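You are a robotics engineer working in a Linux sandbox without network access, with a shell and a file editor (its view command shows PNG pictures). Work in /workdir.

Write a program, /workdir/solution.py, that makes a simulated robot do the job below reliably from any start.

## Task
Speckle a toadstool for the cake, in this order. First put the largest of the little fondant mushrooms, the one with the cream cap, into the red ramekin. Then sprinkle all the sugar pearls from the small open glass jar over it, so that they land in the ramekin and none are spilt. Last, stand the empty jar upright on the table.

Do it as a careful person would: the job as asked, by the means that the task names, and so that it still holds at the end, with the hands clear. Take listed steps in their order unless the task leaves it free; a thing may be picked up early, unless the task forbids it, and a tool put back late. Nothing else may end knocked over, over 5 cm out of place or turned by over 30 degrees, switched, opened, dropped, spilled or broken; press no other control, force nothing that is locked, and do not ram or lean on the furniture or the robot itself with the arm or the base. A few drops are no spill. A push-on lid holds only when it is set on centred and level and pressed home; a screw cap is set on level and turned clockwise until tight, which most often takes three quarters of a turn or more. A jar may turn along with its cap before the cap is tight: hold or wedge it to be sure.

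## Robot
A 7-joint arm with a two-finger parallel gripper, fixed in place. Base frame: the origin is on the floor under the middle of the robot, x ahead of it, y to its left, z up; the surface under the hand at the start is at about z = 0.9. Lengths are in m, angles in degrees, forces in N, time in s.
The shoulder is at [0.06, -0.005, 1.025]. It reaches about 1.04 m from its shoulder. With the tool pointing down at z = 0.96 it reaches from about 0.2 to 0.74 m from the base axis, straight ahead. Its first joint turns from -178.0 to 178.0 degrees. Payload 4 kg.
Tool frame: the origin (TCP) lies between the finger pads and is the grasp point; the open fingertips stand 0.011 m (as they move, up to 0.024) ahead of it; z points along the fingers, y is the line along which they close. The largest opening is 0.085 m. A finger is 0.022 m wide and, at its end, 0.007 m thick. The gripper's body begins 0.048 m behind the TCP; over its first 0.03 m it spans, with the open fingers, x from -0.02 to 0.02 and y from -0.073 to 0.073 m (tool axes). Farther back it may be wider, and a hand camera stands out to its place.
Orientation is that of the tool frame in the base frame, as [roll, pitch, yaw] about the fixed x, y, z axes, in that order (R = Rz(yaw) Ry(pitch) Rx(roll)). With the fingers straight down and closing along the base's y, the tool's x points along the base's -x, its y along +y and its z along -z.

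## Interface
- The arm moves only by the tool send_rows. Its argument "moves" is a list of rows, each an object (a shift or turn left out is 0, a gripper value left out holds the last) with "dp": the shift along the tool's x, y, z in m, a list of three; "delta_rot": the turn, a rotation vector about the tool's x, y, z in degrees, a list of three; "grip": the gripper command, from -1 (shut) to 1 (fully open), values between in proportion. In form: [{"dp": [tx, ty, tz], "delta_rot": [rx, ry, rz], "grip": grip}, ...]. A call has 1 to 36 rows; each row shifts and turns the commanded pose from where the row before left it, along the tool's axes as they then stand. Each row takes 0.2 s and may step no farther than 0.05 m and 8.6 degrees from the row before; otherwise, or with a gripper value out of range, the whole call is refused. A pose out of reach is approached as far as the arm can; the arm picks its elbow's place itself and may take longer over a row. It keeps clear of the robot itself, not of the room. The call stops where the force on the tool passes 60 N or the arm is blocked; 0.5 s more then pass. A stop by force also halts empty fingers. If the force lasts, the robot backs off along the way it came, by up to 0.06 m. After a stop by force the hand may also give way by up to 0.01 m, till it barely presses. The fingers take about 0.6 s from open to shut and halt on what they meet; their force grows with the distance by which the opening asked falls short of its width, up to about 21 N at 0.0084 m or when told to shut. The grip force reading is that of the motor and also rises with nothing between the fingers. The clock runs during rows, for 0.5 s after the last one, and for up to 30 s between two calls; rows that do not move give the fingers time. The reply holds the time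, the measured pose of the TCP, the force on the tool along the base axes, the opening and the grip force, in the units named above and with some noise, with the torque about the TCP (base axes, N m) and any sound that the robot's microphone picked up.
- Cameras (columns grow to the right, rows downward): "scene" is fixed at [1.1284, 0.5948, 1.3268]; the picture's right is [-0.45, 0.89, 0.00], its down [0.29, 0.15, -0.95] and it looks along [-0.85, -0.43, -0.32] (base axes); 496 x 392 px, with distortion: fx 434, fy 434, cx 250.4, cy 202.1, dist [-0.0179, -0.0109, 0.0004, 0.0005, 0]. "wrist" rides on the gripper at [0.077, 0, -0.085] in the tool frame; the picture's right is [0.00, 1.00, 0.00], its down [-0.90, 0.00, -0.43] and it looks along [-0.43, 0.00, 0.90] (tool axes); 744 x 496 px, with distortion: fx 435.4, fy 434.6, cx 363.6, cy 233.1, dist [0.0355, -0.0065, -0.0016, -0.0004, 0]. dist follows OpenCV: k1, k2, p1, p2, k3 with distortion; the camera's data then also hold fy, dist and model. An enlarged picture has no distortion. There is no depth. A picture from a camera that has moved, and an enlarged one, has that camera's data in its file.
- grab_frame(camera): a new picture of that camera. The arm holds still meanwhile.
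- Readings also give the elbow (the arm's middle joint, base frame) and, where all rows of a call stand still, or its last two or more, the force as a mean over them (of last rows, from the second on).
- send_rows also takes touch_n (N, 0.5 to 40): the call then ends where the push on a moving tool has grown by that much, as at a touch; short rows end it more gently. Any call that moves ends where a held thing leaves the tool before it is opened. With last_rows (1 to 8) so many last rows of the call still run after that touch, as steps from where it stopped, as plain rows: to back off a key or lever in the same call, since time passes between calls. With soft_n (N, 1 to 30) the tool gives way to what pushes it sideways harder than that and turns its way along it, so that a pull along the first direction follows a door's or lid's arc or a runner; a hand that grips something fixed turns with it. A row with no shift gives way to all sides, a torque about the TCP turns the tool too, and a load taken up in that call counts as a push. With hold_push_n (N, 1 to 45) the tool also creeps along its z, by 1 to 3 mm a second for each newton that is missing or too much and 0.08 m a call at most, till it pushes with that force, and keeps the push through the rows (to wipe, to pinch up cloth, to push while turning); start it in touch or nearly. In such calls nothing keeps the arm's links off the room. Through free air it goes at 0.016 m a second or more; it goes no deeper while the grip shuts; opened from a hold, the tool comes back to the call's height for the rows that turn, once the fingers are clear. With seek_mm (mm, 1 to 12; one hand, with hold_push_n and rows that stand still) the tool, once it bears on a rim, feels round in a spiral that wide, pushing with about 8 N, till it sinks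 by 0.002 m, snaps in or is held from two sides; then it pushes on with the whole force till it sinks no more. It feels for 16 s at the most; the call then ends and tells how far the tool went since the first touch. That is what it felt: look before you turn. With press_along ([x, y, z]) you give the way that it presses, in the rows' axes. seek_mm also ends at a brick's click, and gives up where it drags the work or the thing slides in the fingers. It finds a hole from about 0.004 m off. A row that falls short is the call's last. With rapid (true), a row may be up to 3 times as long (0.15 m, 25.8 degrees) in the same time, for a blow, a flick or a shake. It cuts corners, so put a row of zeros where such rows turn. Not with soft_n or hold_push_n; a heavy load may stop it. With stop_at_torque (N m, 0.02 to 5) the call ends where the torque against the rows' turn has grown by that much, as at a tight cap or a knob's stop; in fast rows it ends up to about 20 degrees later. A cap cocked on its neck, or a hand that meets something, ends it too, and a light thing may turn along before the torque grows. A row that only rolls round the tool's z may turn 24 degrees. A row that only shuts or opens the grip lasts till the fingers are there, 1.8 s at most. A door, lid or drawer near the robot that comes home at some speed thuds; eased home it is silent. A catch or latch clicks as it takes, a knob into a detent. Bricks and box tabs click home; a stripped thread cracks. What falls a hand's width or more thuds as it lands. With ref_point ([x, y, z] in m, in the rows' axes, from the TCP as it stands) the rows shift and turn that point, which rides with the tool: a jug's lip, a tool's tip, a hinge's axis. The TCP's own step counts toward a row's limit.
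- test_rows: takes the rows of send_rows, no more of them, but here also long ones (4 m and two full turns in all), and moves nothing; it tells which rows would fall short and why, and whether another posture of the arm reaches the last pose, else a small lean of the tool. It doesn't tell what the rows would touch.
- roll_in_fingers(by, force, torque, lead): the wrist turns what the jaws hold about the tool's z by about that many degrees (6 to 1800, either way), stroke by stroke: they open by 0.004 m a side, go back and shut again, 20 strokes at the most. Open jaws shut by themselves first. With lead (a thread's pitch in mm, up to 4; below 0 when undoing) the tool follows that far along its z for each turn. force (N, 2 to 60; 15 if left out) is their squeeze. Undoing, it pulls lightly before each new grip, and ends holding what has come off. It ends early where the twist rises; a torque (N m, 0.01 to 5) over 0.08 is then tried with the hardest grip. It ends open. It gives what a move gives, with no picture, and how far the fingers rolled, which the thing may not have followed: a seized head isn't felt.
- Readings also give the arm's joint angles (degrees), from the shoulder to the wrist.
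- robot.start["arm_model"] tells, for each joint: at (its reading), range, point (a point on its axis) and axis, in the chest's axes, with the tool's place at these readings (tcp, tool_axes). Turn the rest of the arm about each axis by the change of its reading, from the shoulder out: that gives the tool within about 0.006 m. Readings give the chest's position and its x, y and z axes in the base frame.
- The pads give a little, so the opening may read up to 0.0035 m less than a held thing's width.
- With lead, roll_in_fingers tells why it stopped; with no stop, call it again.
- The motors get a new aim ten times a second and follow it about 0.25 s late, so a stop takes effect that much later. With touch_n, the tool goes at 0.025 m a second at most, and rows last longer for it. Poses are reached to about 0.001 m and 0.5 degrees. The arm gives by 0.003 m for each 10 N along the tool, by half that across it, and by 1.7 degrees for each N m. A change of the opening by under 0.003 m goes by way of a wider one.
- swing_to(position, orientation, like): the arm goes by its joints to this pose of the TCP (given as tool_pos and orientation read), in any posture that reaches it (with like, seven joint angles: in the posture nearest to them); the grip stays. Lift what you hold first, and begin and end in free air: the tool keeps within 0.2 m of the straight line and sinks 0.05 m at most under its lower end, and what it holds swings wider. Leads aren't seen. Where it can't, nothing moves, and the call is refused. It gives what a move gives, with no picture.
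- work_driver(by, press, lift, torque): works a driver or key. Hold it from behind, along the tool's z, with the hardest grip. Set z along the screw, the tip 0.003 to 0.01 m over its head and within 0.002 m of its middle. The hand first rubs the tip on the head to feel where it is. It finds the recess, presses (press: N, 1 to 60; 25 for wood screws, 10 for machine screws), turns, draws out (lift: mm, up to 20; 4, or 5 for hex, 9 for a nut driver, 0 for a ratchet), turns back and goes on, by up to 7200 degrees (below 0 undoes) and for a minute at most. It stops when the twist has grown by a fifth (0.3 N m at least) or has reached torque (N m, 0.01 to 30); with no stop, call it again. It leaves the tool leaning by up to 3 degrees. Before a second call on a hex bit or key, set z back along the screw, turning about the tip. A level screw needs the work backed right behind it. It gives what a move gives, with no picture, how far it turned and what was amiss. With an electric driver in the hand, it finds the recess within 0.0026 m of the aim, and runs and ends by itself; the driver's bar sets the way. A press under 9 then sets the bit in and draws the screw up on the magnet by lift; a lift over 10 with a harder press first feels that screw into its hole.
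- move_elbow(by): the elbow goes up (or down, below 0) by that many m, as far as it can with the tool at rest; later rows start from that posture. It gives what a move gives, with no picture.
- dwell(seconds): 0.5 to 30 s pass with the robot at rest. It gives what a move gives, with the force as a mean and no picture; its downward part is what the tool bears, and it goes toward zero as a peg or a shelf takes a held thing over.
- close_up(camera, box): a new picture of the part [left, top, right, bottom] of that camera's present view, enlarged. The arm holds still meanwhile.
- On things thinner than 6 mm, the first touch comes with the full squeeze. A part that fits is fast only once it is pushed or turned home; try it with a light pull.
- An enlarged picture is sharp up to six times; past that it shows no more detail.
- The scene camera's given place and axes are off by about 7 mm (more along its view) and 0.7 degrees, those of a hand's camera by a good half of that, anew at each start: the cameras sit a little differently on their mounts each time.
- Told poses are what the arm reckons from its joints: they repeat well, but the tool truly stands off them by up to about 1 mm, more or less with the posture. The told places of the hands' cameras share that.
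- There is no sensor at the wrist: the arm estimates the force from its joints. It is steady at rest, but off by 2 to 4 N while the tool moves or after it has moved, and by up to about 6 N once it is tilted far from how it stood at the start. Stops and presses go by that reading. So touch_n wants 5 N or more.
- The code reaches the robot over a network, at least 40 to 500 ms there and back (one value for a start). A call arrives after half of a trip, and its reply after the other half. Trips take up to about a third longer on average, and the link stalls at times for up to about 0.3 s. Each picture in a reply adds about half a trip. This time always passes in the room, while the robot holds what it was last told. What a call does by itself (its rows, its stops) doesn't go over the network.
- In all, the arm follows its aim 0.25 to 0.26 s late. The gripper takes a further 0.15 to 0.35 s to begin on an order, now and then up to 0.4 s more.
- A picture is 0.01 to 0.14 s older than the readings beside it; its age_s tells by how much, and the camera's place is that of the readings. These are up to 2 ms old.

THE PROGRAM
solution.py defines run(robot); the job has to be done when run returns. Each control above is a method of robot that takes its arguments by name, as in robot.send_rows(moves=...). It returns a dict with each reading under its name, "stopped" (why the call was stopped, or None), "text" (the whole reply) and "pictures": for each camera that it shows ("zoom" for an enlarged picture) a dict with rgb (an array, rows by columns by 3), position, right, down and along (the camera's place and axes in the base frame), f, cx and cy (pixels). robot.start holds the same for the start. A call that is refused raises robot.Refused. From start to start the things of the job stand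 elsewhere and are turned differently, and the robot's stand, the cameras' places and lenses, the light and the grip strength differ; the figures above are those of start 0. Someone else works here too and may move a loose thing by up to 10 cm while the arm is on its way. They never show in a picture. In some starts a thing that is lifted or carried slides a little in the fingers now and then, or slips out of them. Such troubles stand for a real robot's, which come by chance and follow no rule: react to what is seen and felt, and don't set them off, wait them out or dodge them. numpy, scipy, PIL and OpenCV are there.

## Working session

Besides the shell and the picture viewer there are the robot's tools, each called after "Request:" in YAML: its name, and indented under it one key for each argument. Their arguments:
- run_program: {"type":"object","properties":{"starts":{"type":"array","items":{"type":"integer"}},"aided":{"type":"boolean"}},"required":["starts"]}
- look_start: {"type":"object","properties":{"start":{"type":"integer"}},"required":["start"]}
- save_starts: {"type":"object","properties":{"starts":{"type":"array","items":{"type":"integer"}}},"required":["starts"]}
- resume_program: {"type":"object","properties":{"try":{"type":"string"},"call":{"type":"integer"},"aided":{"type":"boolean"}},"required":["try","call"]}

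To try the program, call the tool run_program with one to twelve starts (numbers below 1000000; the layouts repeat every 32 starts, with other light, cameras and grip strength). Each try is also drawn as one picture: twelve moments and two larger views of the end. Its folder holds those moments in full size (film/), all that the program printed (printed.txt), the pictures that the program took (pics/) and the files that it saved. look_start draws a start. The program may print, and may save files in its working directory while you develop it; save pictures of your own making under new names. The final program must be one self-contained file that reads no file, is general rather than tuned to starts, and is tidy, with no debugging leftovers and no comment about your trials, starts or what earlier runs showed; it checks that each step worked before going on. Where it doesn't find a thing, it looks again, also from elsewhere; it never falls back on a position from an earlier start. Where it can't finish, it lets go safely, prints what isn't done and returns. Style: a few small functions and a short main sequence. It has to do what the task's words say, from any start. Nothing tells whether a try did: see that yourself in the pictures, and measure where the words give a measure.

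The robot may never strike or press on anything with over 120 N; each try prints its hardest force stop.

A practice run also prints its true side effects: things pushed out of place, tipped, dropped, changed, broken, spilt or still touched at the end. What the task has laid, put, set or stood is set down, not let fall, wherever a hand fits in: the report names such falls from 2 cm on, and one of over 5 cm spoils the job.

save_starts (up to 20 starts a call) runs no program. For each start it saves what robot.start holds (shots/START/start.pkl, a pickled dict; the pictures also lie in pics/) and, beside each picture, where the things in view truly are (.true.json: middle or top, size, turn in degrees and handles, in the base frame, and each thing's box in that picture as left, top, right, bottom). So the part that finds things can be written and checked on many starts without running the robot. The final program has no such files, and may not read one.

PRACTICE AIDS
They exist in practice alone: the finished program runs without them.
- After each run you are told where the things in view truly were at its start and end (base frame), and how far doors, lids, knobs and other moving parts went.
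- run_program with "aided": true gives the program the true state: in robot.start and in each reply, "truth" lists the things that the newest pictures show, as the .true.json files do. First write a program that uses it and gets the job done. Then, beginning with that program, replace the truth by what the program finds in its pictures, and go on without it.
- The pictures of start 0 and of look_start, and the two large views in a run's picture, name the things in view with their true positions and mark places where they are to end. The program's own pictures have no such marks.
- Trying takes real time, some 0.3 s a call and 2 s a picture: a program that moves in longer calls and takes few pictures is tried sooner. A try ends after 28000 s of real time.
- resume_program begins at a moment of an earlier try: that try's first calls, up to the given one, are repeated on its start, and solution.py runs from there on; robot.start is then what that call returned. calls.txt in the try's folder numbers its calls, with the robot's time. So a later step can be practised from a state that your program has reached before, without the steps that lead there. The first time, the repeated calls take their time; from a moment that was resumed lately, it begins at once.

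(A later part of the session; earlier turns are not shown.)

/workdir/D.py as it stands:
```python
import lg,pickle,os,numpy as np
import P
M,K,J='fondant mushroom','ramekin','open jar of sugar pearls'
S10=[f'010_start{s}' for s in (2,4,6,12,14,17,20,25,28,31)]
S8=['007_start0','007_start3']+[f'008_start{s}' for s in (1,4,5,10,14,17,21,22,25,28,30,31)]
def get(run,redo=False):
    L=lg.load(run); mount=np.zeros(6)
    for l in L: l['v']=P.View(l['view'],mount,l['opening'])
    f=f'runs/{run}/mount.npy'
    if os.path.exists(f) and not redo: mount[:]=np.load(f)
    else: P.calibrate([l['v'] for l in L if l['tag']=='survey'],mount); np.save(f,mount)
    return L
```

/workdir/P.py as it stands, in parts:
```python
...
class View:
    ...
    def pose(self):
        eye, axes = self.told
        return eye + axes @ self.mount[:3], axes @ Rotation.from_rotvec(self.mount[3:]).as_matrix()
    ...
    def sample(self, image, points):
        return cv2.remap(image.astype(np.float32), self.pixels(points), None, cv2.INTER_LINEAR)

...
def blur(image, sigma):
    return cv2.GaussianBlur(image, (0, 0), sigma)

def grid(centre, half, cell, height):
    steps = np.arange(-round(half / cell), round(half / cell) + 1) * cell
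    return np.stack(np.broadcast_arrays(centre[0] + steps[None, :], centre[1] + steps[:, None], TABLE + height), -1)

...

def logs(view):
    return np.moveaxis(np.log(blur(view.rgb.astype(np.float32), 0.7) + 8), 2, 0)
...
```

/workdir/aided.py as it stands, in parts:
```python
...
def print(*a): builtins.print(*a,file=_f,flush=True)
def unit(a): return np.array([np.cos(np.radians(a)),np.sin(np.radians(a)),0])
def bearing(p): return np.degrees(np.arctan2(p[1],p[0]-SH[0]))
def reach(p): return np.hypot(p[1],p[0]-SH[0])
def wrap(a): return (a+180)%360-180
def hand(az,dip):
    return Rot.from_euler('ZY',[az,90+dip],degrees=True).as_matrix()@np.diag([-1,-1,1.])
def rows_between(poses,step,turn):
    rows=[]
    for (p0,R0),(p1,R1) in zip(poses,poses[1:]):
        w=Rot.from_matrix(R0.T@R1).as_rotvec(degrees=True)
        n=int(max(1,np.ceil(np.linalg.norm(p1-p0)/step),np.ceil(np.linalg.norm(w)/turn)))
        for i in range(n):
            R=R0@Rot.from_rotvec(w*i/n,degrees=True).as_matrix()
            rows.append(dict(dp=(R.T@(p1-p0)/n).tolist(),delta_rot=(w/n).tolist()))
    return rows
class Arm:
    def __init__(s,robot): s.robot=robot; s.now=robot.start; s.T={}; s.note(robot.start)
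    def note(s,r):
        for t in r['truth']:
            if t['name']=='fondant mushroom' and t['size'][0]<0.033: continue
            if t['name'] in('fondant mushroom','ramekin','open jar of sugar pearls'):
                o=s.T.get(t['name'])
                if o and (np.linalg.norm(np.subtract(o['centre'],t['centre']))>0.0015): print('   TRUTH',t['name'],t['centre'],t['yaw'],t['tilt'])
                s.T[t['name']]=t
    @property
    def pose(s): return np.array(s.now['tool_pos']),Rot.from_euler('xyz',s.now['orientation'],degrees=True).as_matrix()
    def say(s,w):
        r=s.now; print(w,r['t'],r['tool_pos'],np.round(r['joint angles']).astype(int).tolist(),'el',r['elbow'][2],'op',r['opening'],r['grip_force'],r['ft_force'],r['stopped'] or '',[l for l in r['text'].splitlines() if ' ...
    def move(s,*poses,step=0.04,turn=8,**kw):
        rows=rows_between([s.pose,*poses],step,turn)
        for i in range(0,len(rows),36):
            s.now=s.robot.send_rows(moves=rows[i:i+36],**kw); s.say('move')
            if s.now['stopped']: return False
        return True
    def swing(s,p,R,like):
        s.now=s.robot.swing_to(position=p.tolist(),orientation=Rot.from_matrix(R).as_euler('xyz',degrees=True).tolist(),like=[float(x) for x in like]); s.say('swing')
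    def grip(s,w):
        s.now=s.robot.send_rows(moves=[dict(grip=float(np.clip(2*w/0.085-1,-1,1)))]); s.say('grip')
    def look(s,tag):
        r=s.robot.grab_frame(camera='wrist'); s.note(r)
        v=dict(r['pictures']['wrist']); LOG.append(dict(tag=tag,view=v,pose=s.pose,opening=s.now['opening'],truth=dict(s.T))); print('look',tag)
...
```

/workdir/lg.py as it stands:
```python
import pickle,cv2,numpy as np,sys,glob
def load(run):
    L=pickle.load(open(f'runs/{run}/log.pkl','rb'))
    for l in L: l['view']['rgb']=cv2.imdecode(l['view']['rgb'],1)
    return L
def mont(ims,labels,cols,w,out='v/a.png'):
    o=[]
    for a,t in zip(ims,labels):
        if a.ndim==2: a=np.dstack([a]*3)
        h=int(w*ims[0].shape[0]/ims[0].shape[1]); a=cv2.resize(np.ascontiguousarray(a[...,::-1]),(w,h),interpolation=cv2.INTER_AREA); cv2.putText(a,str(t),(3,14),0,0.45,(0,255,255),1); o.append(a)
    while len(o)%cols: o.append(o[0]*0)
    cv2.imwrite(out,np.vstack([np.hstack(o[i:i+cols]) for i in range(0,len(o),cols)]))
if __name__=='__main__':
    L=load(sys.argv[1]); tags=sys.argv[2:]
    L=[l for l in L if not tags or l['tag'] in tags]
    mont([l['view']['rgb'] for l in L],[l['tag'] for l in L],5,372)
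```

View /workdir/v/a.png

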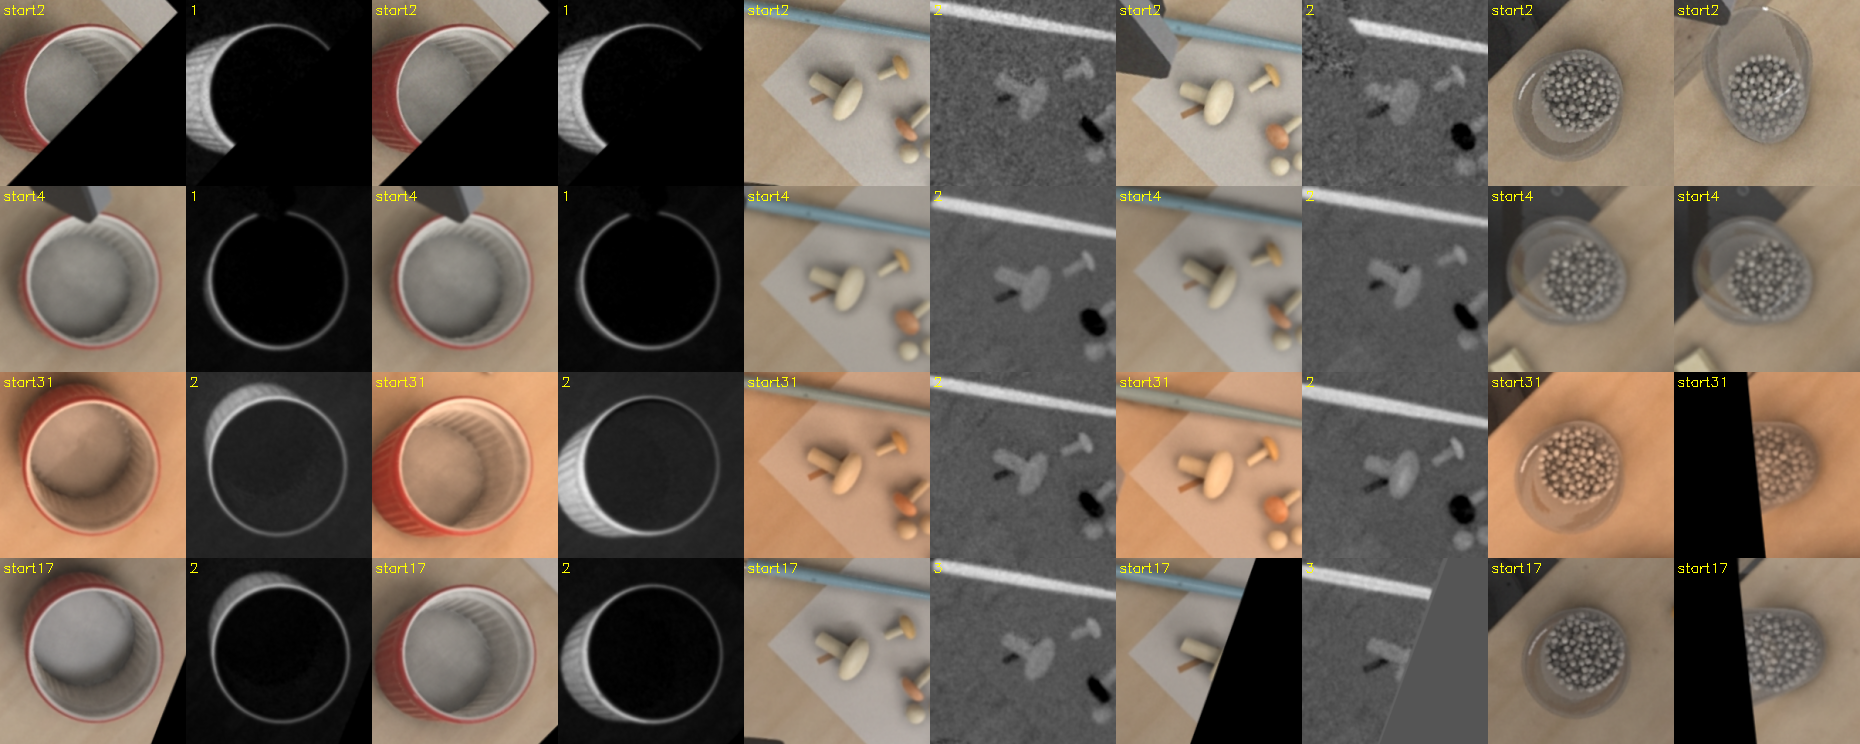

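```bash
cd /workdir && python3 - <<'E'
s=open('P.py').read()
s=s[:s.index('def logs')]+'''
def unit(a): return np.array([np.cos(np.radians(a)),np.sin(np.radians(a)),0])
def tint(view, points, weights):
    shade = np.log(view.rgb + np.float32(8)) @ np.float32(weights)
    return view.sample(blur(shade - np.median(shade[view.clear]), 1), points)
def not_red(view, points):
    return -np.clip(tint(view, points, [1, -1.5, 0.5]) / 0.2 - 0.25, 0, 1)
def cream(view, points):
    return np.interp(tint(view, points, [-1.5, 2.5, -1]), CR, [0, 1, 1, 0]) * (tint(view, points, [1, 0, -1]) > -0.15)
CR=[0.01,0.07,0.17,0.25]
def speckle(view, points):
    cell = points[0, 1, 0] - points[0, 0, 0]
    grey = view.sample(np.log(view.rgb.mean(axis=2) + 8), points)
    grey = blur(grey, 0.0006 / cell) - blur(grey, 0.002 / cell)
    gy, gx = np.gradient(grey)
    xx, xy, yy = (blur(g, 0.002 / cell) for g in (gx * gx, gx * gy, gy * gy))
    weakest = np.sqrt(np.maximum(xx + yy - np.hypot(xx - yy, 2 * xy), 0)) * 0.001 / cell
    return np.clip(weakest / SP[0] - SP[1], 0, 1)
SP=[0.015,0.5]
def lathe(profile):
    turn = np.array([unit(a) for a in range(0, 360, 10)])
    return np.concatenate([r * turn + z * UP for r, z in profile])
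def mushroom(capr=0.0145,capt=0.0065,capz=0.011,stemr=0.005,steml=0.0175,tilt=21,z=0.0105):
    cap=lathe([(capr*np.cos(a),capz+capt*np.sin(a)) for a in np.radians([-75,-50,-25,0,25,50,75])])
    stem=lathe([(stemr,-steml),(stemr,capz)])
    R=Rotation.from_euler('y',90-tilt,degrees=True)
    return [R.apply(p)+z*UP for p in (cap,stem)]
from collections import namedtuple
Thing=namedtuple('Thing','feature parts height inner outer yaws')
MUSHROOM=Thing(cream,mushroom(),0.012,1,0.004,range(0,360,10))
RAMEKIN=Thing(not_red,[lathe([(0.0422,0.045)])],0.045,0.004,0.003,[0])
PEARLS=Thing(speckle,[lathe([(0.024,0.004),(0.024,0.022)])],0.016,1,0.012,[0])
def template(thing, yaw, slope, cell):
    half = int((max(np.abs(p[:, :2]).max() for p in thing.parts) + 0.02) / cell)
    inside = np.zeros((2 * half + 1,) * 2, np.uint8)
    for part in thing.parts:
        p = Rotation.from_euler('z', yaw, degrees=True).apply(part)
        flat = (p[:, :2] + (p[:, 2:] - thing.height) * slope) / cell + half
        cv2.fillConvexPoly(inside, cv2.convexHull(np.int32(flat * 16)), 1, shift=4)
    plus = (inside > 0) & (ndimage.distance_transform_edt(inside) * cell <= thing.inner)
    minus = (inside == 0) & (ndimage.distance_transform_edt(1 - inside) * cell <= thing.outer)
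    return np.float32(plus / plus.sum() - minus / minus.sum())
def match(thing, views, centre, half, cell, floor=0, full=False):
    points = grid(centre, half, cell, thing.height + floor)
    seen = [v.sample(v.clear, points) for v in views]
    shown = np.float32(sum(s * thing.feature(v, points) for s, v in zip(seen, views)) / np.maximum(sum(seen), 1))
    sight = points.mean(axis=(0, 1)) - np.mean([v.pose[0] for v in views], axis=0)
    scores = np.array([cv2.filter2D(shown, -1, template(thing, yaw, -sight[:2] / sight[2], cell), borderType=cv2.BORDER_CONSTANT) for yaw in thing.yaws])
    turn, row, column = np.unravel_index(scores.argmax(), scores.shape)
    if full: return scores.max(), points[row, column, :2], thing.yaws[turn], scores.max(0), points, shown
    return scores.max(), points[row, column, :2], thing.yaws[turn]
'''
open('P.py','w').write(s)
E
cat > t7.py <<'E'
from D import *; from P import *; import time,sys
for run in S10+S8:
    L=get(run); L=[l for l in L if l['tag']=='survey']; T=L[-1]['truth']; V=[l['v'] for l in L]; o=[run[4:].ljust(8)]
    t=time.time()
    for n,th in((K,RAMEKIN),(M,MUSHROOM),(J,PEARLS)):
        s,p,y,m,pts,sh=match(th,V,[0.5,0.08],0.45,0.001,full=True); c=np.array(T[n]['centre'][:2])
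        far=np.linalg.norm(pts[...,:2]-c,axis=2)>0.035
        q=pts[far][m[far].argmax()]
        o.append(f"| {m[~far].max():.2f} {m[far].max():.2f}@{q[0]:.2f},{q[1]:5.2f} e{np.round((p-c)*1000).astype(int)}"+(f" y{(y-T[n]['yaw'])%360-180:.0f}" if n==M else ''))
    print(*o,round(time.time()-t,1))
E
python3 t7.py
```

```text
start2   | 0.75 0.08@0.63, 0.40 e[-2  0] | 0.61 0.53@0.11, 0.45 e[-2  0] y0 | 0.51 0.41@0.10, 0.43 e[ 2 -3] 4.9
start4   | 0.69 0.07@0.68, 0.05 e[0 1] | 0.67 0.50@0.63,-0.01 e[0 1] y0 | 0.75 0.49@0.38, 0.17 e[1 1] 4.1
start6   | 0.80 0.08@0.70,-0.07 e[3 0] | 0.61 0.51@0.15, 0.42 e[2 1] y0 | 0.61 0.63@0.21, 0.51 e[-161  551] 4.9
start12  | 0.74 0.07@0.55, 0.27 e[-1 -1] | 0.65 0.53@0.56,-0.08 e[-1 -1] y0 | 0.61 0.50@0.30, 0.10 e[1 0] 4.8
start14  | 0.77 0.07@0.68, 0.14 e[ 1 -2] | 0.62 0.54@0.11, 0.38 e[ 1 -2] y-10 | 0.58 0.51@0.34, 0.05 e[2 3] 5.3
start17  | 0.74 0.07@0.71,-0.05 e[2 2] | 0.68 0.52@0.11, 0.45 e[2 1] y0 | 0.60 0.49@0.34, 0.13 e[6 0] 4.9
start20  | 0.78 0.07@0.60, 0.28 e[0 0] | 0.66 0.54@0.66,-0.05 e[-1 -1] y0 | 0.52 0.45@0.41, 0.13 e[3 3] 5.0
start25  | 0.73 0.08@0.70,-0.06 e[1 0] | 0.62 0.52@0.15, 0.42 e[-1  0] y-10 | 0.59 0.46@0.38, 0.10 e[3 0] 4.9
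start28  | 0.62 0.08@0.27, 0.07 e[1 0] | 0.68 0.47@0.40, 0.26 e[1 1] y-5 | 0.58 0.48@0.70, 0.32 e[4 5] 5.1
start31  | 0.62 0.08@0.70,-0.07 e[-1  1] | 0.66 0.54@0.14, 0.42 e[-3  1] y-10 | 0.62 0.51@0.20, 0.51 e[ 1 -1] 5.0
start0   | 0.67 0.09@0.70, 0.00 e[1 1] | 0.66 0.58@0.72,-0.04 e[1 1] y-10 | 0.65 0.42@0.33, 0.20 e[3 1] 3.2
start3   | 0.51 0.10@0.69, 0.30 e[-1 -2] | 0.59 0.57@0.71,-0.11 e[-3  0] y-10 | 0.71 0.45@0.34, 0.13 e[1 2] 3.2
start1   | 0.67 0.10@0.63, 0.20 e[0 0] | 0.63 0.56@0.67,-0.05 e[-1 -1] y0 | 0.65 0.43@0.41, 0.13 e[1 2] 3.5
start4   | 0.62 0.09@0.73,-0.03 e[1 1] | 0.61 0.57@0.75,-0.08 e[0 1] y0 | 0.78 0.43@0.38, 0.17 e[1 1] 3.4
start5   | 0.68 0.07@0.71,-0.13 e[0 1] | 0.62 0.65@0.59,-0.12 e[ 86 -74] y110 | 0.80 0.53@0.34, 0.07 e[0 3] 2.9
start10  | 0.82 0.08@0.70,-0.13 e[2 2] | 0.61 0.62@0.59,-0.12 e[ 86 -74] y110 | 0.68 0.49@0.34, 0.07 e[1 4] 3.2
start14  | 0.14 0.08@0.71,-0.13 e[ 1 -3] | 0.61 0.66@0.59,-0.12 e[ 87 -78] y110 | 0.69 0.49@0.34, 0.06 e[0 1] 3.3
start17  | 0.73 0.09@0.71,-0.06 e[2 1] | 0.63 0.55@0.72,-0.11 e[1 1] y-10 | 0.73 0.47@0.34, 0.13 e[3 0] 3.3
start21  | 0.60 0.10@0.46, 0.42 e[1 1] | 0.58 0.54@0.72,-0.04 e[2 0] y0 | 0.61 0.42@0.34, 0.21 e[2 3] 3.1
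start22  | 0.52 0.09@0.59, 0.46 e[ 3 -1] | 0.60 0.55@0.72,-0.05 e[ 1 -1] y-10 | 0.74 0.46@0.34, 0.20 e[2 0] 3.0
start25  | 0.78 0.09@0.73,-0.10 e[0 1] | 0.62 0.53@0.15, 0.42 e[0 1] y0 | 0.61 0.45@0.38, 0.10 e[ 4 -1] 3.1
start28  | 0.42 0.09@0.29, 0.20 e[-1  1] | 0.66 0.56@0.26, 0.24 e[-1  2] y-5 | 0.65 0.51@0.16, 0.18 e[2 5] 2.7
start30  | 0.76 0.09@0.77,-0.06 e[1 0] | 0.68 0.53@0.18, 0.45 e[0 1] y-10 | 0.65 0.44@0.41, 0.13 e[4 1] 2.6
start31  | 0.60 0.09@0.66, 0.41 e[1 1] | 0.65 0.54@0.14, 0.42 e[-3  2] y-10 | 0.73 0.46@0.38, 0.10 e[-3  1] 2.6
```

```bash
cd /workdir && cat > t8.py <<'E'
from D import *; from P import *
for run in S10+S8[:4]:
    L=get(run); L=[l for l in L if l['tag']=='survey']; T=L[-1]['truth']; V=[l['v'] for l in L]
    m=np.array(T[M]['centre']); d=unit(T[M]['yaw']+180); e=unit(T[M]['yaw']+270)
    R=np.column_stack([d,e,UP]); R0=np.column_stack([unit(30),unit(120),UP])
    rel=lambda dx,dy,z: np.r_[(m+R@R0.T@[dx,dy,0])[:2],0.9+z]
    pts={'cap':np.r_[(m+0.010*d)[:2],0.918],'stem':np.r_[(m-0.008*d)[:2],0.909],'must':rel(0.081,-0.070,0.012),'paper':rel(0.12,0.085,0),'wood':rel(0.0,0.2,0),'pearl':np.r_[T[J]['centre'][:2],0.92]}
    o=[]
    for n,p in pts.items():
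        g=grid(p,0.012 if n=='pearl' else 0.002,0.001,p[2]-0.9)
        c=[np.log(v.sample(v.rgb,g).mean((0,1))+8) for v in V if v.sample(v.clear,g).min()>0.9]
        if not c: o.append(n+' -'); continue
        c=np.median(c,0); o.append(f"{n} {c[1]:.1f} w{(c[0]-c[2])*100:3.0f} y{(2.5*c[1]-c[2]-1.5*c[0])*100:3.0f}")
    lg_=np.concatenate([np.log(v.rgb[v.clear][::50]+8.) for v in V])
    print(run[9:].ljust(2),'|'.join(o),'med',np.round(np.percentile(lg_@[1,0,-1],[50,75])*100),round(np.median(lg_@[-1.5,2.5,-1])*100))
E
python3 t8.py
```

```text
2  cap 5.4 w 19 y  5|stem 5.0 w 25 y  6|must 5.1 w 54 y 11|paper 5.3 w  6 y -1|wood 5.1 w 28 y -1|pearl 4.7 w 10 y  0 med [25. 29.] -1
4  cap 5.2 w 19 y  6|stem 5.0 w 24 y  7|must 4.9 w 56 y  9|paper 5.2 w  7 y -0|wood 5.0 w 27 y -1|pearl 4.7 w  9 y  0 med [25. 28.] -1
6  cap 5.2 w  7 y 14|stem 5.1 w 11 y 14|must 4.9 w 46 y 17|paper 5.1 w -6 y  7|wood 5.0 w 15 y  6|pearl 4.7 w -5 y  8 med [12. 15.] 7
12 cap 5.4 w 26 y  5|stem 5.1 w 32 y  4|must 5.1 w 60 y 13|paper 5.3 w 13 y -1|wood 4.7 w 38 y -6|pearl 4.8 w 17 y -1 med [34. 36.] -2
14 cap 5.4 w 23 y  7|stem 5.2 w 28 y  8|must 5.1 w 63 y 13|paper 5.4 w  9 y  1|wood 5.2 w 32 y  2|pearl 4.8 w 14 y  2 med [31. 33.] 1
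17 cap 5.3 w 20 y  4|stem 5.0 w 24 y  4|must 4.9 w 61 y  8|paper 5.2 w  6 y -4|wood 4.9 w 28 y -4|pearl 4.6 w  8 y -2 med [25. 28.] -3
20 cap 5.2 w 25 y  2|stem 4.9 w 31 y  2|must 5.0 w 63 y  6|paper 5.1 w 12 y -4|wood 5.0 w 34 y -4|pearl 4.6 w 16 y -4 med [32. 36.] -4
25 cap 5.4 w 29 y 12|stem 5.2 w 34 y 11|must 5.1 w 68 y 15|paper 5.2 w 16 y  5|wood 5.1 w 38 y  5|pearl 4.8 w 20 y  4 med [36. 39.] 4
28 cap 5.1 w 27 y  7|stem 5.0 w 31 y  6|must 4.8 w 50 y  7|paper 5.0 w 12 y  0|wood 4.9 w 34 y -0|pearl 4.7 w 17 y -0 med [34. 36.] -1
31 cap 5.3 w 51 y -6|stem 5.0 w 58 y -8|must 5.0 w 87 y -4|paper 5.2 w 41 y-14|wood 5.1 w 61 y-13|pearl 4.8 w 43 y-14 med [60. 63.] -14
0  cap 5.2 w 30 y  8|stem 5.0 w 33 y  7|must 4.8 w 71 y 11|paper -|wood 5.0 w 36 y  0|pearl 4.6 w 17 y  0 med [35. 38.] 0
3  cap 5.2 w 21 y 10|stem 5.0 w 25 y  9|must 5.1 w 58 y 13|paper -|wood 5.0 w 26 y  4|pearl 4.6 w  9 y  3 med [26. 29.] 2
1  cap 5.4 w 26 y  6|stem 5.1 w 34 y  9|must 5.1 w 68 y 14|paper 5.3 w 14 y  1|wood 5.1 w 38 y  2|pearl 4.8 w 19 y  2 med [35. 38.] 1
4  cap 5.3 w 20 y  6|stem 5.0 w 24 y  6|must 5.0 w 60 y 10|paper -|wood 5.1 w 27 y -1|pearl 4.8 w  8 y -0 med [25. 28.] -1
```

```bash
cd /workdir && python3 - <<'E'
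s=open('P.py').read()
a=s.index('def tint'); b=s.index('def speckle')
s=s[:a]+'''TINTS=np.float32([[1, -1.5, 0.5], [-1.5, 2.5, -1], [1, 0, -1]]).T
WHITE=np.zeros(3)
def tints(view, points):
    return np.moveaxis(view.sample(np.log(blur(np.float32(view.rgb), 1) + 8) @ TINTS, points) - view.white, 2, 0)
def not_red(view, points):
    return -np.interp(tints(view, points)[0], [0.05, 0.25], [0, 1])
def cream(view, points):
    _, yellow, warm = tints(view, points)
    return np.interp(yellow, [0.015, 0.055], [0, 1]) * np.interp(warm, [-0.22, -0.15, 0.1, 0.2], [0, 1, 1, 0])
'''+s[b:]
s=s.replace("return np.clip(weakest / SP[0] - SP[1], 0, 1)","return np.interp(weakest, SP, [0, 1]) * np.interp(tints(view, points)[2], [-0.11, -0.05], [1, 0])").replace("SP=[0.015,0.5]","SP=[0.008,0.022]")
s=s.replace("(0.024,0.004),(0.024,0.022)])],0.016,1,0.012","(0.025,0.012),(0.025,0.024)])],0.02,1,0.012")
open('P.py','w').write(s)
s=open('D.py').read()
s=s.replace("    return L","""    w=np.median(np.concatenate([np.log(l['v'].rgb[l['v'].clear][::20]+8.)@P.TINTS for l in L if l['tag']=='survey']),axis=0)
    for l in L: l['v'].white=w
    return L""")
open('D.py','w').write(s)
E
python3 t7.py
```

```text
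start2   | 0.75 0.08@0.63, 0.40 e[-2  0] | 0.70 0.51@0.71,-0.12 e[-2  0] y0 | 0.69 0.41@0.81,-0.14 e[0 1] 4.2
start4   | 0.69 0.07@0.68, 0.05 e[0 1] | 0.76 0.48@0.75,-0.09 e[0 1] y0 | 0.82 0.22@0.41, 0.17 e[1 1] 4.5
start6   | 0.79 0.08@0.70,-0.07 e[3 0] | 0.70 0.45@0.08, 0.38 e[2 1] y0 | 0.76 0.32@0.84,-0.16 e[3 0] 4.6
start12  | 0.74 0.07@0.55, 0.27 e[-1 -1] | 0.73 0.49@0.68,-0.15 e[-1  0] y0 | 0.74 0.25@0.34, 0.10 e[ 0 -1] 4.5
start14  | 0.77 0.07@0.68, 0.14 e[ 1 -2] | 0.73 0.50@0.72,-0.19 e[ 1 -2] y0 | 0.71 0.28@0.81,-0.20 e[1 0] 4.5
start17  | 0.72 0.07@0.71,-0.05 e[2 2] | 0.76 0.47@0.71,-0.12 e[2 1] y0 | 0.75 0.31@0.38, 0.14 e[3 1] 4.7
start20  | 0.76 0.07@0.83,-0.07 e[0 0] | 0.73 0.49@0.79,-0.12 e[-1 -1] y0 | 0.65 0.35@0.87,-0.13 e[2 0] 4.6
start25  | 0.71 0.08@0.70,-0.06 e[1 0] | 0.69 0.46@0.75,-0.16 e[0 0] y0 | 0.72 0.26@0.41, 0.10 e[ 0 -2] 4.7
start28  | 0.62 0.08@0.27, 0.07 e[1 0] | 0.72 0.48@0.26, 0.24 e[1 1] y-5 | 0.71 0.47@0.16, 0.17 e[0 1] 4.8
start31  | 0.61 0.08@0.70,-0.07 e[-1  0] | 0.73 0.47@0.75,-0.15 e[-2  2] y0 | 0.71 0.26@0.41, 0.10 e[-1  1] 4.7
start0   | 0.67 0.09@0.48, 0.47 e[1 1] | 0.74 0.64@0.72,-0.04 e[1 1] y-10 | 0.76 0.33@0.81,-0.07 e[3 0] 3.1
start3   | 0.51 0.10@0.69, 0.30 e[-1 -2] | 0.65 0.63@0.71,-0.11 e[-2  0] y0 | 0.79 0.32@0.81,-0.15 e[3 0] 3.2
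start1   | 0.67 0.10@0.63, 0.20 e[0 0] | 0.71 0.53@0.79,-0.11 e[-1 -1] y0 | 0.74 0.32@0.45, 0.14 e[2 0] 3.1
start4   | 0.60 0.08@0.73,-0.03 e[1 1] | 0.72 0.62@0.75,-0.08 e[0 1] y0 | 0.86 0.25@0.41, 0.17 e[2 1] 3.1
start5   | 0.68 0.07@0.71,-0.13 e[0 1] | 0.69 0.48@0.60,-0.01 e[0 2] y0 | 0.85 0.31@0.38, 0.07 e[1 3] 3.1
start10  | 0.80 0.08@0.70,-0.13 e[2 2] | 0.66 0.49@0.71,-0.19 e[0 2] y-10 | 0.80 0.34@0.38, 0.07 e[-1  2] 3.5
start14  | 0.14 0.08@0.71,-0.13 e[ 1 -3] | 0.70 0.47@0.71,-0.19 e[ 1 -2] y-10 | 0.81 0.35@0.38, 0.06 e[0 0] 3.4
start17  | 0.71 0.09@0.71,-0.06 e[2 1] | 0.70 0.60@0.72,-0.11 e[1 1] y0 | 0.85 0.30@0.38, 0.13 e[2 1] 3.2
start21  | 0.60 0.10@0.46, 0.42 e[0 1] | 0.65 0.60@0.72,-0.04 e[2 0] y0 | 0.72 0.33@0.32,-0.04 e[4 0] 3.0
start22  | 0.51 0.09@0.59, 0.46 e[ 3 -1] | 0.69 0.61@0.72,-0.05 e[ 1 -2] y-10 | 0.84 0.26@0.60, 0.08 e[2 0] 3.3
start25  | 0.76 0.09@0.73,-0.10 e[0 1] | 0.69 0.48@0.63, 0.02 e[0 1] y0 | 0.81 0.27@0.41, 0.10 e[-2  1] 3.4
start28  | 0.41 0.09@0.29, 0.20 e[-1  1] | 0.69 0.63@0.26, 0.24 e[-1  2] y-5 | 0.75 0.47@0.16, 0.17 e[-4  1] 3.4
start30  | 0.75 0.09@0.77,-0.06 e[1 0] | 0.76 0.48@0.67, 0.06 e[0 1] y-10 | 0.77 0.32@0.45, 0.14 e[2 0] 3.4
start31  | 0.58 0.09@0.66, 0.41 e[1 1] | 0.72 0.48@0.75,-0.15 e[-2  2] y0 | 0.83 0.27@0.41, 0.10 e[-1  0] 3.4
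```

```bash
cd /workdir && cat > t9.py <<'E'
from D import *; from P import *; import time,sys
data=[]
for run in S8:
    L=get(run)
    for tag,fl in(('mushroom',0),('mplaced',0.008)):
        l=[l for l in L if l['tag']==tag][0]; data.append((run,tag,fl,l['v'],l['truth'][M]))
def ev(x,D):
    return np.mean([match(MUSHROOM._replace(parts=mushroom(*x),yaws=[(t['yaw']+180+k)%360 for k in(-4,0,4)]),[v],t['centre'],0.035,0.0005,fl)[0] for _,_,fl,v,t in D])
x=np.array([0.0145,0.0065,0.011,0.005,0.0175,21,0.0105]); st=np.array([.0005,.0005,.001,.0005,.001,3,0]); D=data[::3]; best=ev(x,D); print(best)
for it in range(3):
    for i in (0,1,2,3,5):
        for sg in(1,-1):
            while True:
                y=x.copy(); y[i]+=sg*st[i]; e=ev(y,D)
                if e>best+1e-4: x,best=y,e
                else: break
    print(np.round(x,4),best)
th=MUSHROOM._replace(parts=mushroom(*x),yaws=range(0,360,4)); ims=[];lab=[]
for run,tag,fl,v,t in data:
    s,p,y,m,pts,sh=match(th,[v],t['centre'],0.035,0.0005,fl,full=True); d=unit(t['yaw']+180)[:2]; e=p-t['centre'][:2]
    print(run[9:],tag,round(float(s),2),np.round([e@d*1000,e@[-d[1],d[0]]*1000],1),(y-t['yaw'])%360-180,end=' ; ' if fl==0 else '\n')
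    im=v.sample(v.rgb,pts).astype('u1'); im=cv2.resize(im,None,fx=2,fy=2)
    for part in th.parts:
        q=Rotation.from_euler('z',y,degrees=True).apply(part)+np.r_[p,0.9+fl]; eye=v.pose[0]; q=eye+(q-eye)*((pts[0,0,2]-eye[2])/(q[:,2:]-eye[2]))
        cv2.polylines(im,[cv2.convexHull(np.int32((q[:,:2]-pts[0,0,:2])/0.00025+0.5))],True,(0,0,255),1)
    ims+=[im,(sh*255).astype('u1')]; lab+=[run[9:],'']
lg.mont(ims[:32],lab[:32],8,220)
E
python3 t9.py
```

```text
0.7800907
[1.50e-02 5.00e-03 9.00e-03 5.00e-03 1.75e-02 2.10e+01 1.05e-02] 0.7986675
[1.50e-02 5.00e-03 9.00e-03 5.00e-03 1.75e-02 2.10e+01 1.05e-02] 0.7986675
[1.50e-02 5.00e-03 9.00e-03 5.00e-03 1.75e-02 2.10e+01 1.05e-02] 0.7986675
0 mushroom 0.91 [ 1.3 -0.7] -2.0 ; 0 mplaced 0.68 [ 1.8 -0.4] -1.0
3 mushroom 0.9 [-0.7 -0.2] -2.0 ; 3 mplaced 0.71 [-1.4 -0.3] -1.0
1 mushroom 0.84 [-0.3 -0.4] -2.0 ; 1 mplaced 0.72 [-0.2 -0.4] -2.0
4 mushroom 0.9 [2.  0.5] -2.0 ; 4 mplaced 0.68 [1.  0.5] -5.0
5 mushroom 0.91 [1.  1.7] -2.0 ; 5 mplaced 0.73 [-0.2  2.5] -1.0
10 mushroom 0.88 [3.4 0.9] -2.0 ; 10 mplaced 0.62 [1.3 1.6] -3.0
14 mushroom 0.89 [ 0.7 -2.7] -2.0 ; 14 mplaced 0.66 [-0.  -2.7] -2.0
17 mushroom 0.91 [2.  0.5] -2.0 ; 17 mplaced 0.67 [0.5 0.8] -4.0
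21 mushroom 0.88 [ 0.9 -0.5] -2.0 ; 21 mplaced 0.65 [1.1 0.3] -1.0
22 mushroom 0.88 [ 1.  -2.3] -2.0 ; 22 mplaced 0.65 [ 0.9 -1.3] -4.0
25 mushroom 0.91 [ 1.1 -0.1] -2.0 ; 25 mplaced 0.65 [ 0.1 -0.7] -3.0
28 mushroom 0.8 [ 2.2 -0.4] 1.0 ; 28 mplaced 0.71 [ 2.4 -2.1] -1.0
30 mushroom 0.92 [ 1.1 -0.1] -2.0 ; 30 mplaced 0.72 [0.6 0.8] -3.0
31 mushroom 0.91 [-0.5  2. ] -2.0 ; 31 mplaced 0.73 [0.1 1.1] -2.0
```

View /workdir/v/a.png

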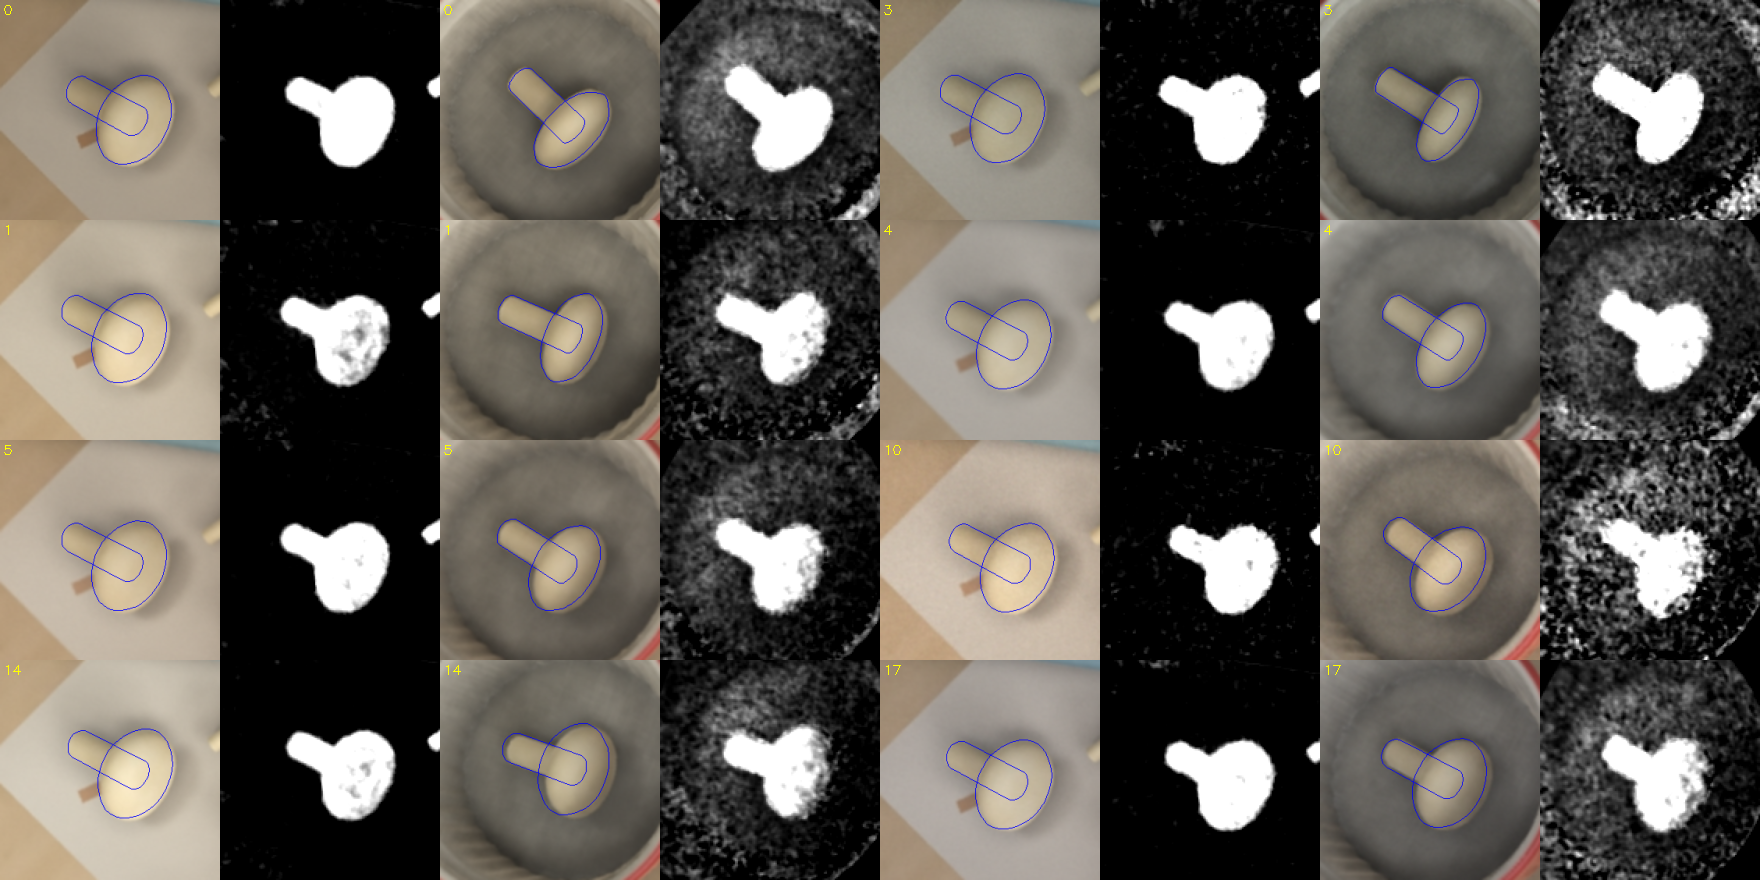

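```bash
cd /workdir && sed -i 's/capr=0.0145,capt=0.0065,capz=0.011/capr=0.0148,capt=0.006,capz=0.0095/; s/\[-0.22, -0.15, 0.1, 0.2\]/[-0.3, -0.2, 0.1, 0.2]/' P.py && cat > t10.py <<'E'
from D import *; from P import *; import time,sys
ims=[];lab=[]
for run in S8:
    L=get(run); o=[run[9:].ljust(2)]
    for tag,n,th in(('over',K,RAMEKIN),('mplaced',K,RAMEKIN),('jpre',K,RAMEKIN),('jar1',J,PEARLS),('jar2',J,PEARLS)):
        l=[l for l in L if l['tag']==tag]
        if not l: o.append('|'+tag+' -'); continue
        l=l[0]; c=np.array(l['truth'][n]['centre'][:2])
        s,p,y=match(th,[l['v']],c,0.13,0.0007)
        o.append(f"|{tag} {s:.2f} {np.round((p-c)*1000,1)}")
    print(*o)
    if run[9:] in('4','5','31','22','28','1'):
        for tag in('jgrip','jempty','jstood'):
            l=[l for l in L if l['tag']==tag]
            if l: ims.append(l[0]['v'].rgb[100:,166:562] if tag!='jstood' else l[0]['v'].rgb[40:436,166:562]); lab.append(run[9:]+tag)
lg.mont(ims[:15],lab,5,372)
E
python3 t10.py
```

```text
0  |over 0.68 [0.7 0. ] |mplaced 0.68 [0.7 0. ] |jpre 0.55 [ 1.4 -0.7] |jar1 0.86 [ 1.4 -3.5] |jar2 0.89 [ 1.4 -3.5]
3  |over 0.54 [-1.4 -1.4] |mplaced 0.56 [-2.1 -2.1] |jpre 0.40 [ 0.  -2.1] |jar1 0.87 [ 2.1 -4.2] |jar2 0.89 [ 2.1 -3.5]
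1  |over 0.63 [0. 0.] |mplaced 0.64 [0. 0.] |jpre 0.52 [-0.7 -1.4] |jar1 0.87 [-0.7 -3.5] |jar2 0.87 [-0.7 -2.8]
4  |over 0.65 [0.7 0.7] |mplaced 0.64 [0.7 0.7] |jpre - |jar1 0.87 [ 3.5 -0.7] |jar2 0.82 [ 3.5 -1.4]
5  |over 0.63 [-0.7  1.4] |mplaced 0.63 [-0.7  1.4] |jpre 0.49 [0.7 0. ] |jar1 0.88 [ 0.7 -1.4] |jar2 0.88 [ 0.7 -1.4]
10 |over 0.65 [1.4 2.1] |mplaced 0.65 [1.4 2.1] |jpre 0.49 [0.7 3.5] |jar1 0.87 [4.2 0.7] |jar2 0.86 [3.5 0. ]
14 |over 0.61 [ 1.4 -2.1] |mplaced 0.61 [ 0.7 -2.8] |jpre 0.53 [ 2.1 -2.1] |jar1 0.87 [-0.7 -5.6] |jar2 0.88 [ 0.  -5.6]
17 |over 0.60 [0.  0.7] |mplaced 0.61 [0.7 0.7] |jpre 0.52 [0.7 0. ] |jar1 0.86 [ 1.4 -2.1] |jar2 0.86 [ 1.4 -2.8]
21 |over 0.63 [-0.7  0. ] |mplaced 0.65 [0. 0.] |jpre 0.48 [ 2.1 -2.1] |jar1 0.87 [ 2.1 -4.2] |jar2 0.88 [ 2.1 -4.9]
22 |over 0.65 [ 1.4 -1.4] |mplaced 0.63 [ 0.7 -0.7] |jpre 0.55 [ 2.8 -0.7] |jar1 0.87 [ 4.9 -2.8] |jar2 0.86 [ 3.5 -2.1]
25 |over 0.65 [0.7 0. ] |mplaced 0.64 [0.7 0. ] |jpre 0.51 [2.1 0. ] |jar1 0.88 [ 0.7 -4.9] |jar2 0.89 [ 0.7 -5.6]
28 |over 0.52 [-0.7  1.4] |mplaced 0.52 [-0.7  2.1] |jpre 0.49 [1.4 1.4] |jar1 0.85 [-2.8  2.1] |jar2 0.88 [-3.5  2.1]
30 |over 0.64 [0.7 0. ] |mplaced 0.63 [0.7 0. ] |jpre 0.51 [ 2.1 -0.7] |jar1 0.87 [ 2.1 -2.8] |jar2 0.89 [ 2.1 -2.8]
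31 |over 0.65 [-0.7  0.7] |mplaced 0.66 [-0.7  0.7] |jpre - |jar1 0.87 [-2.1 -2.1] |jar2 0.86 [-1.4 -2.8]
```

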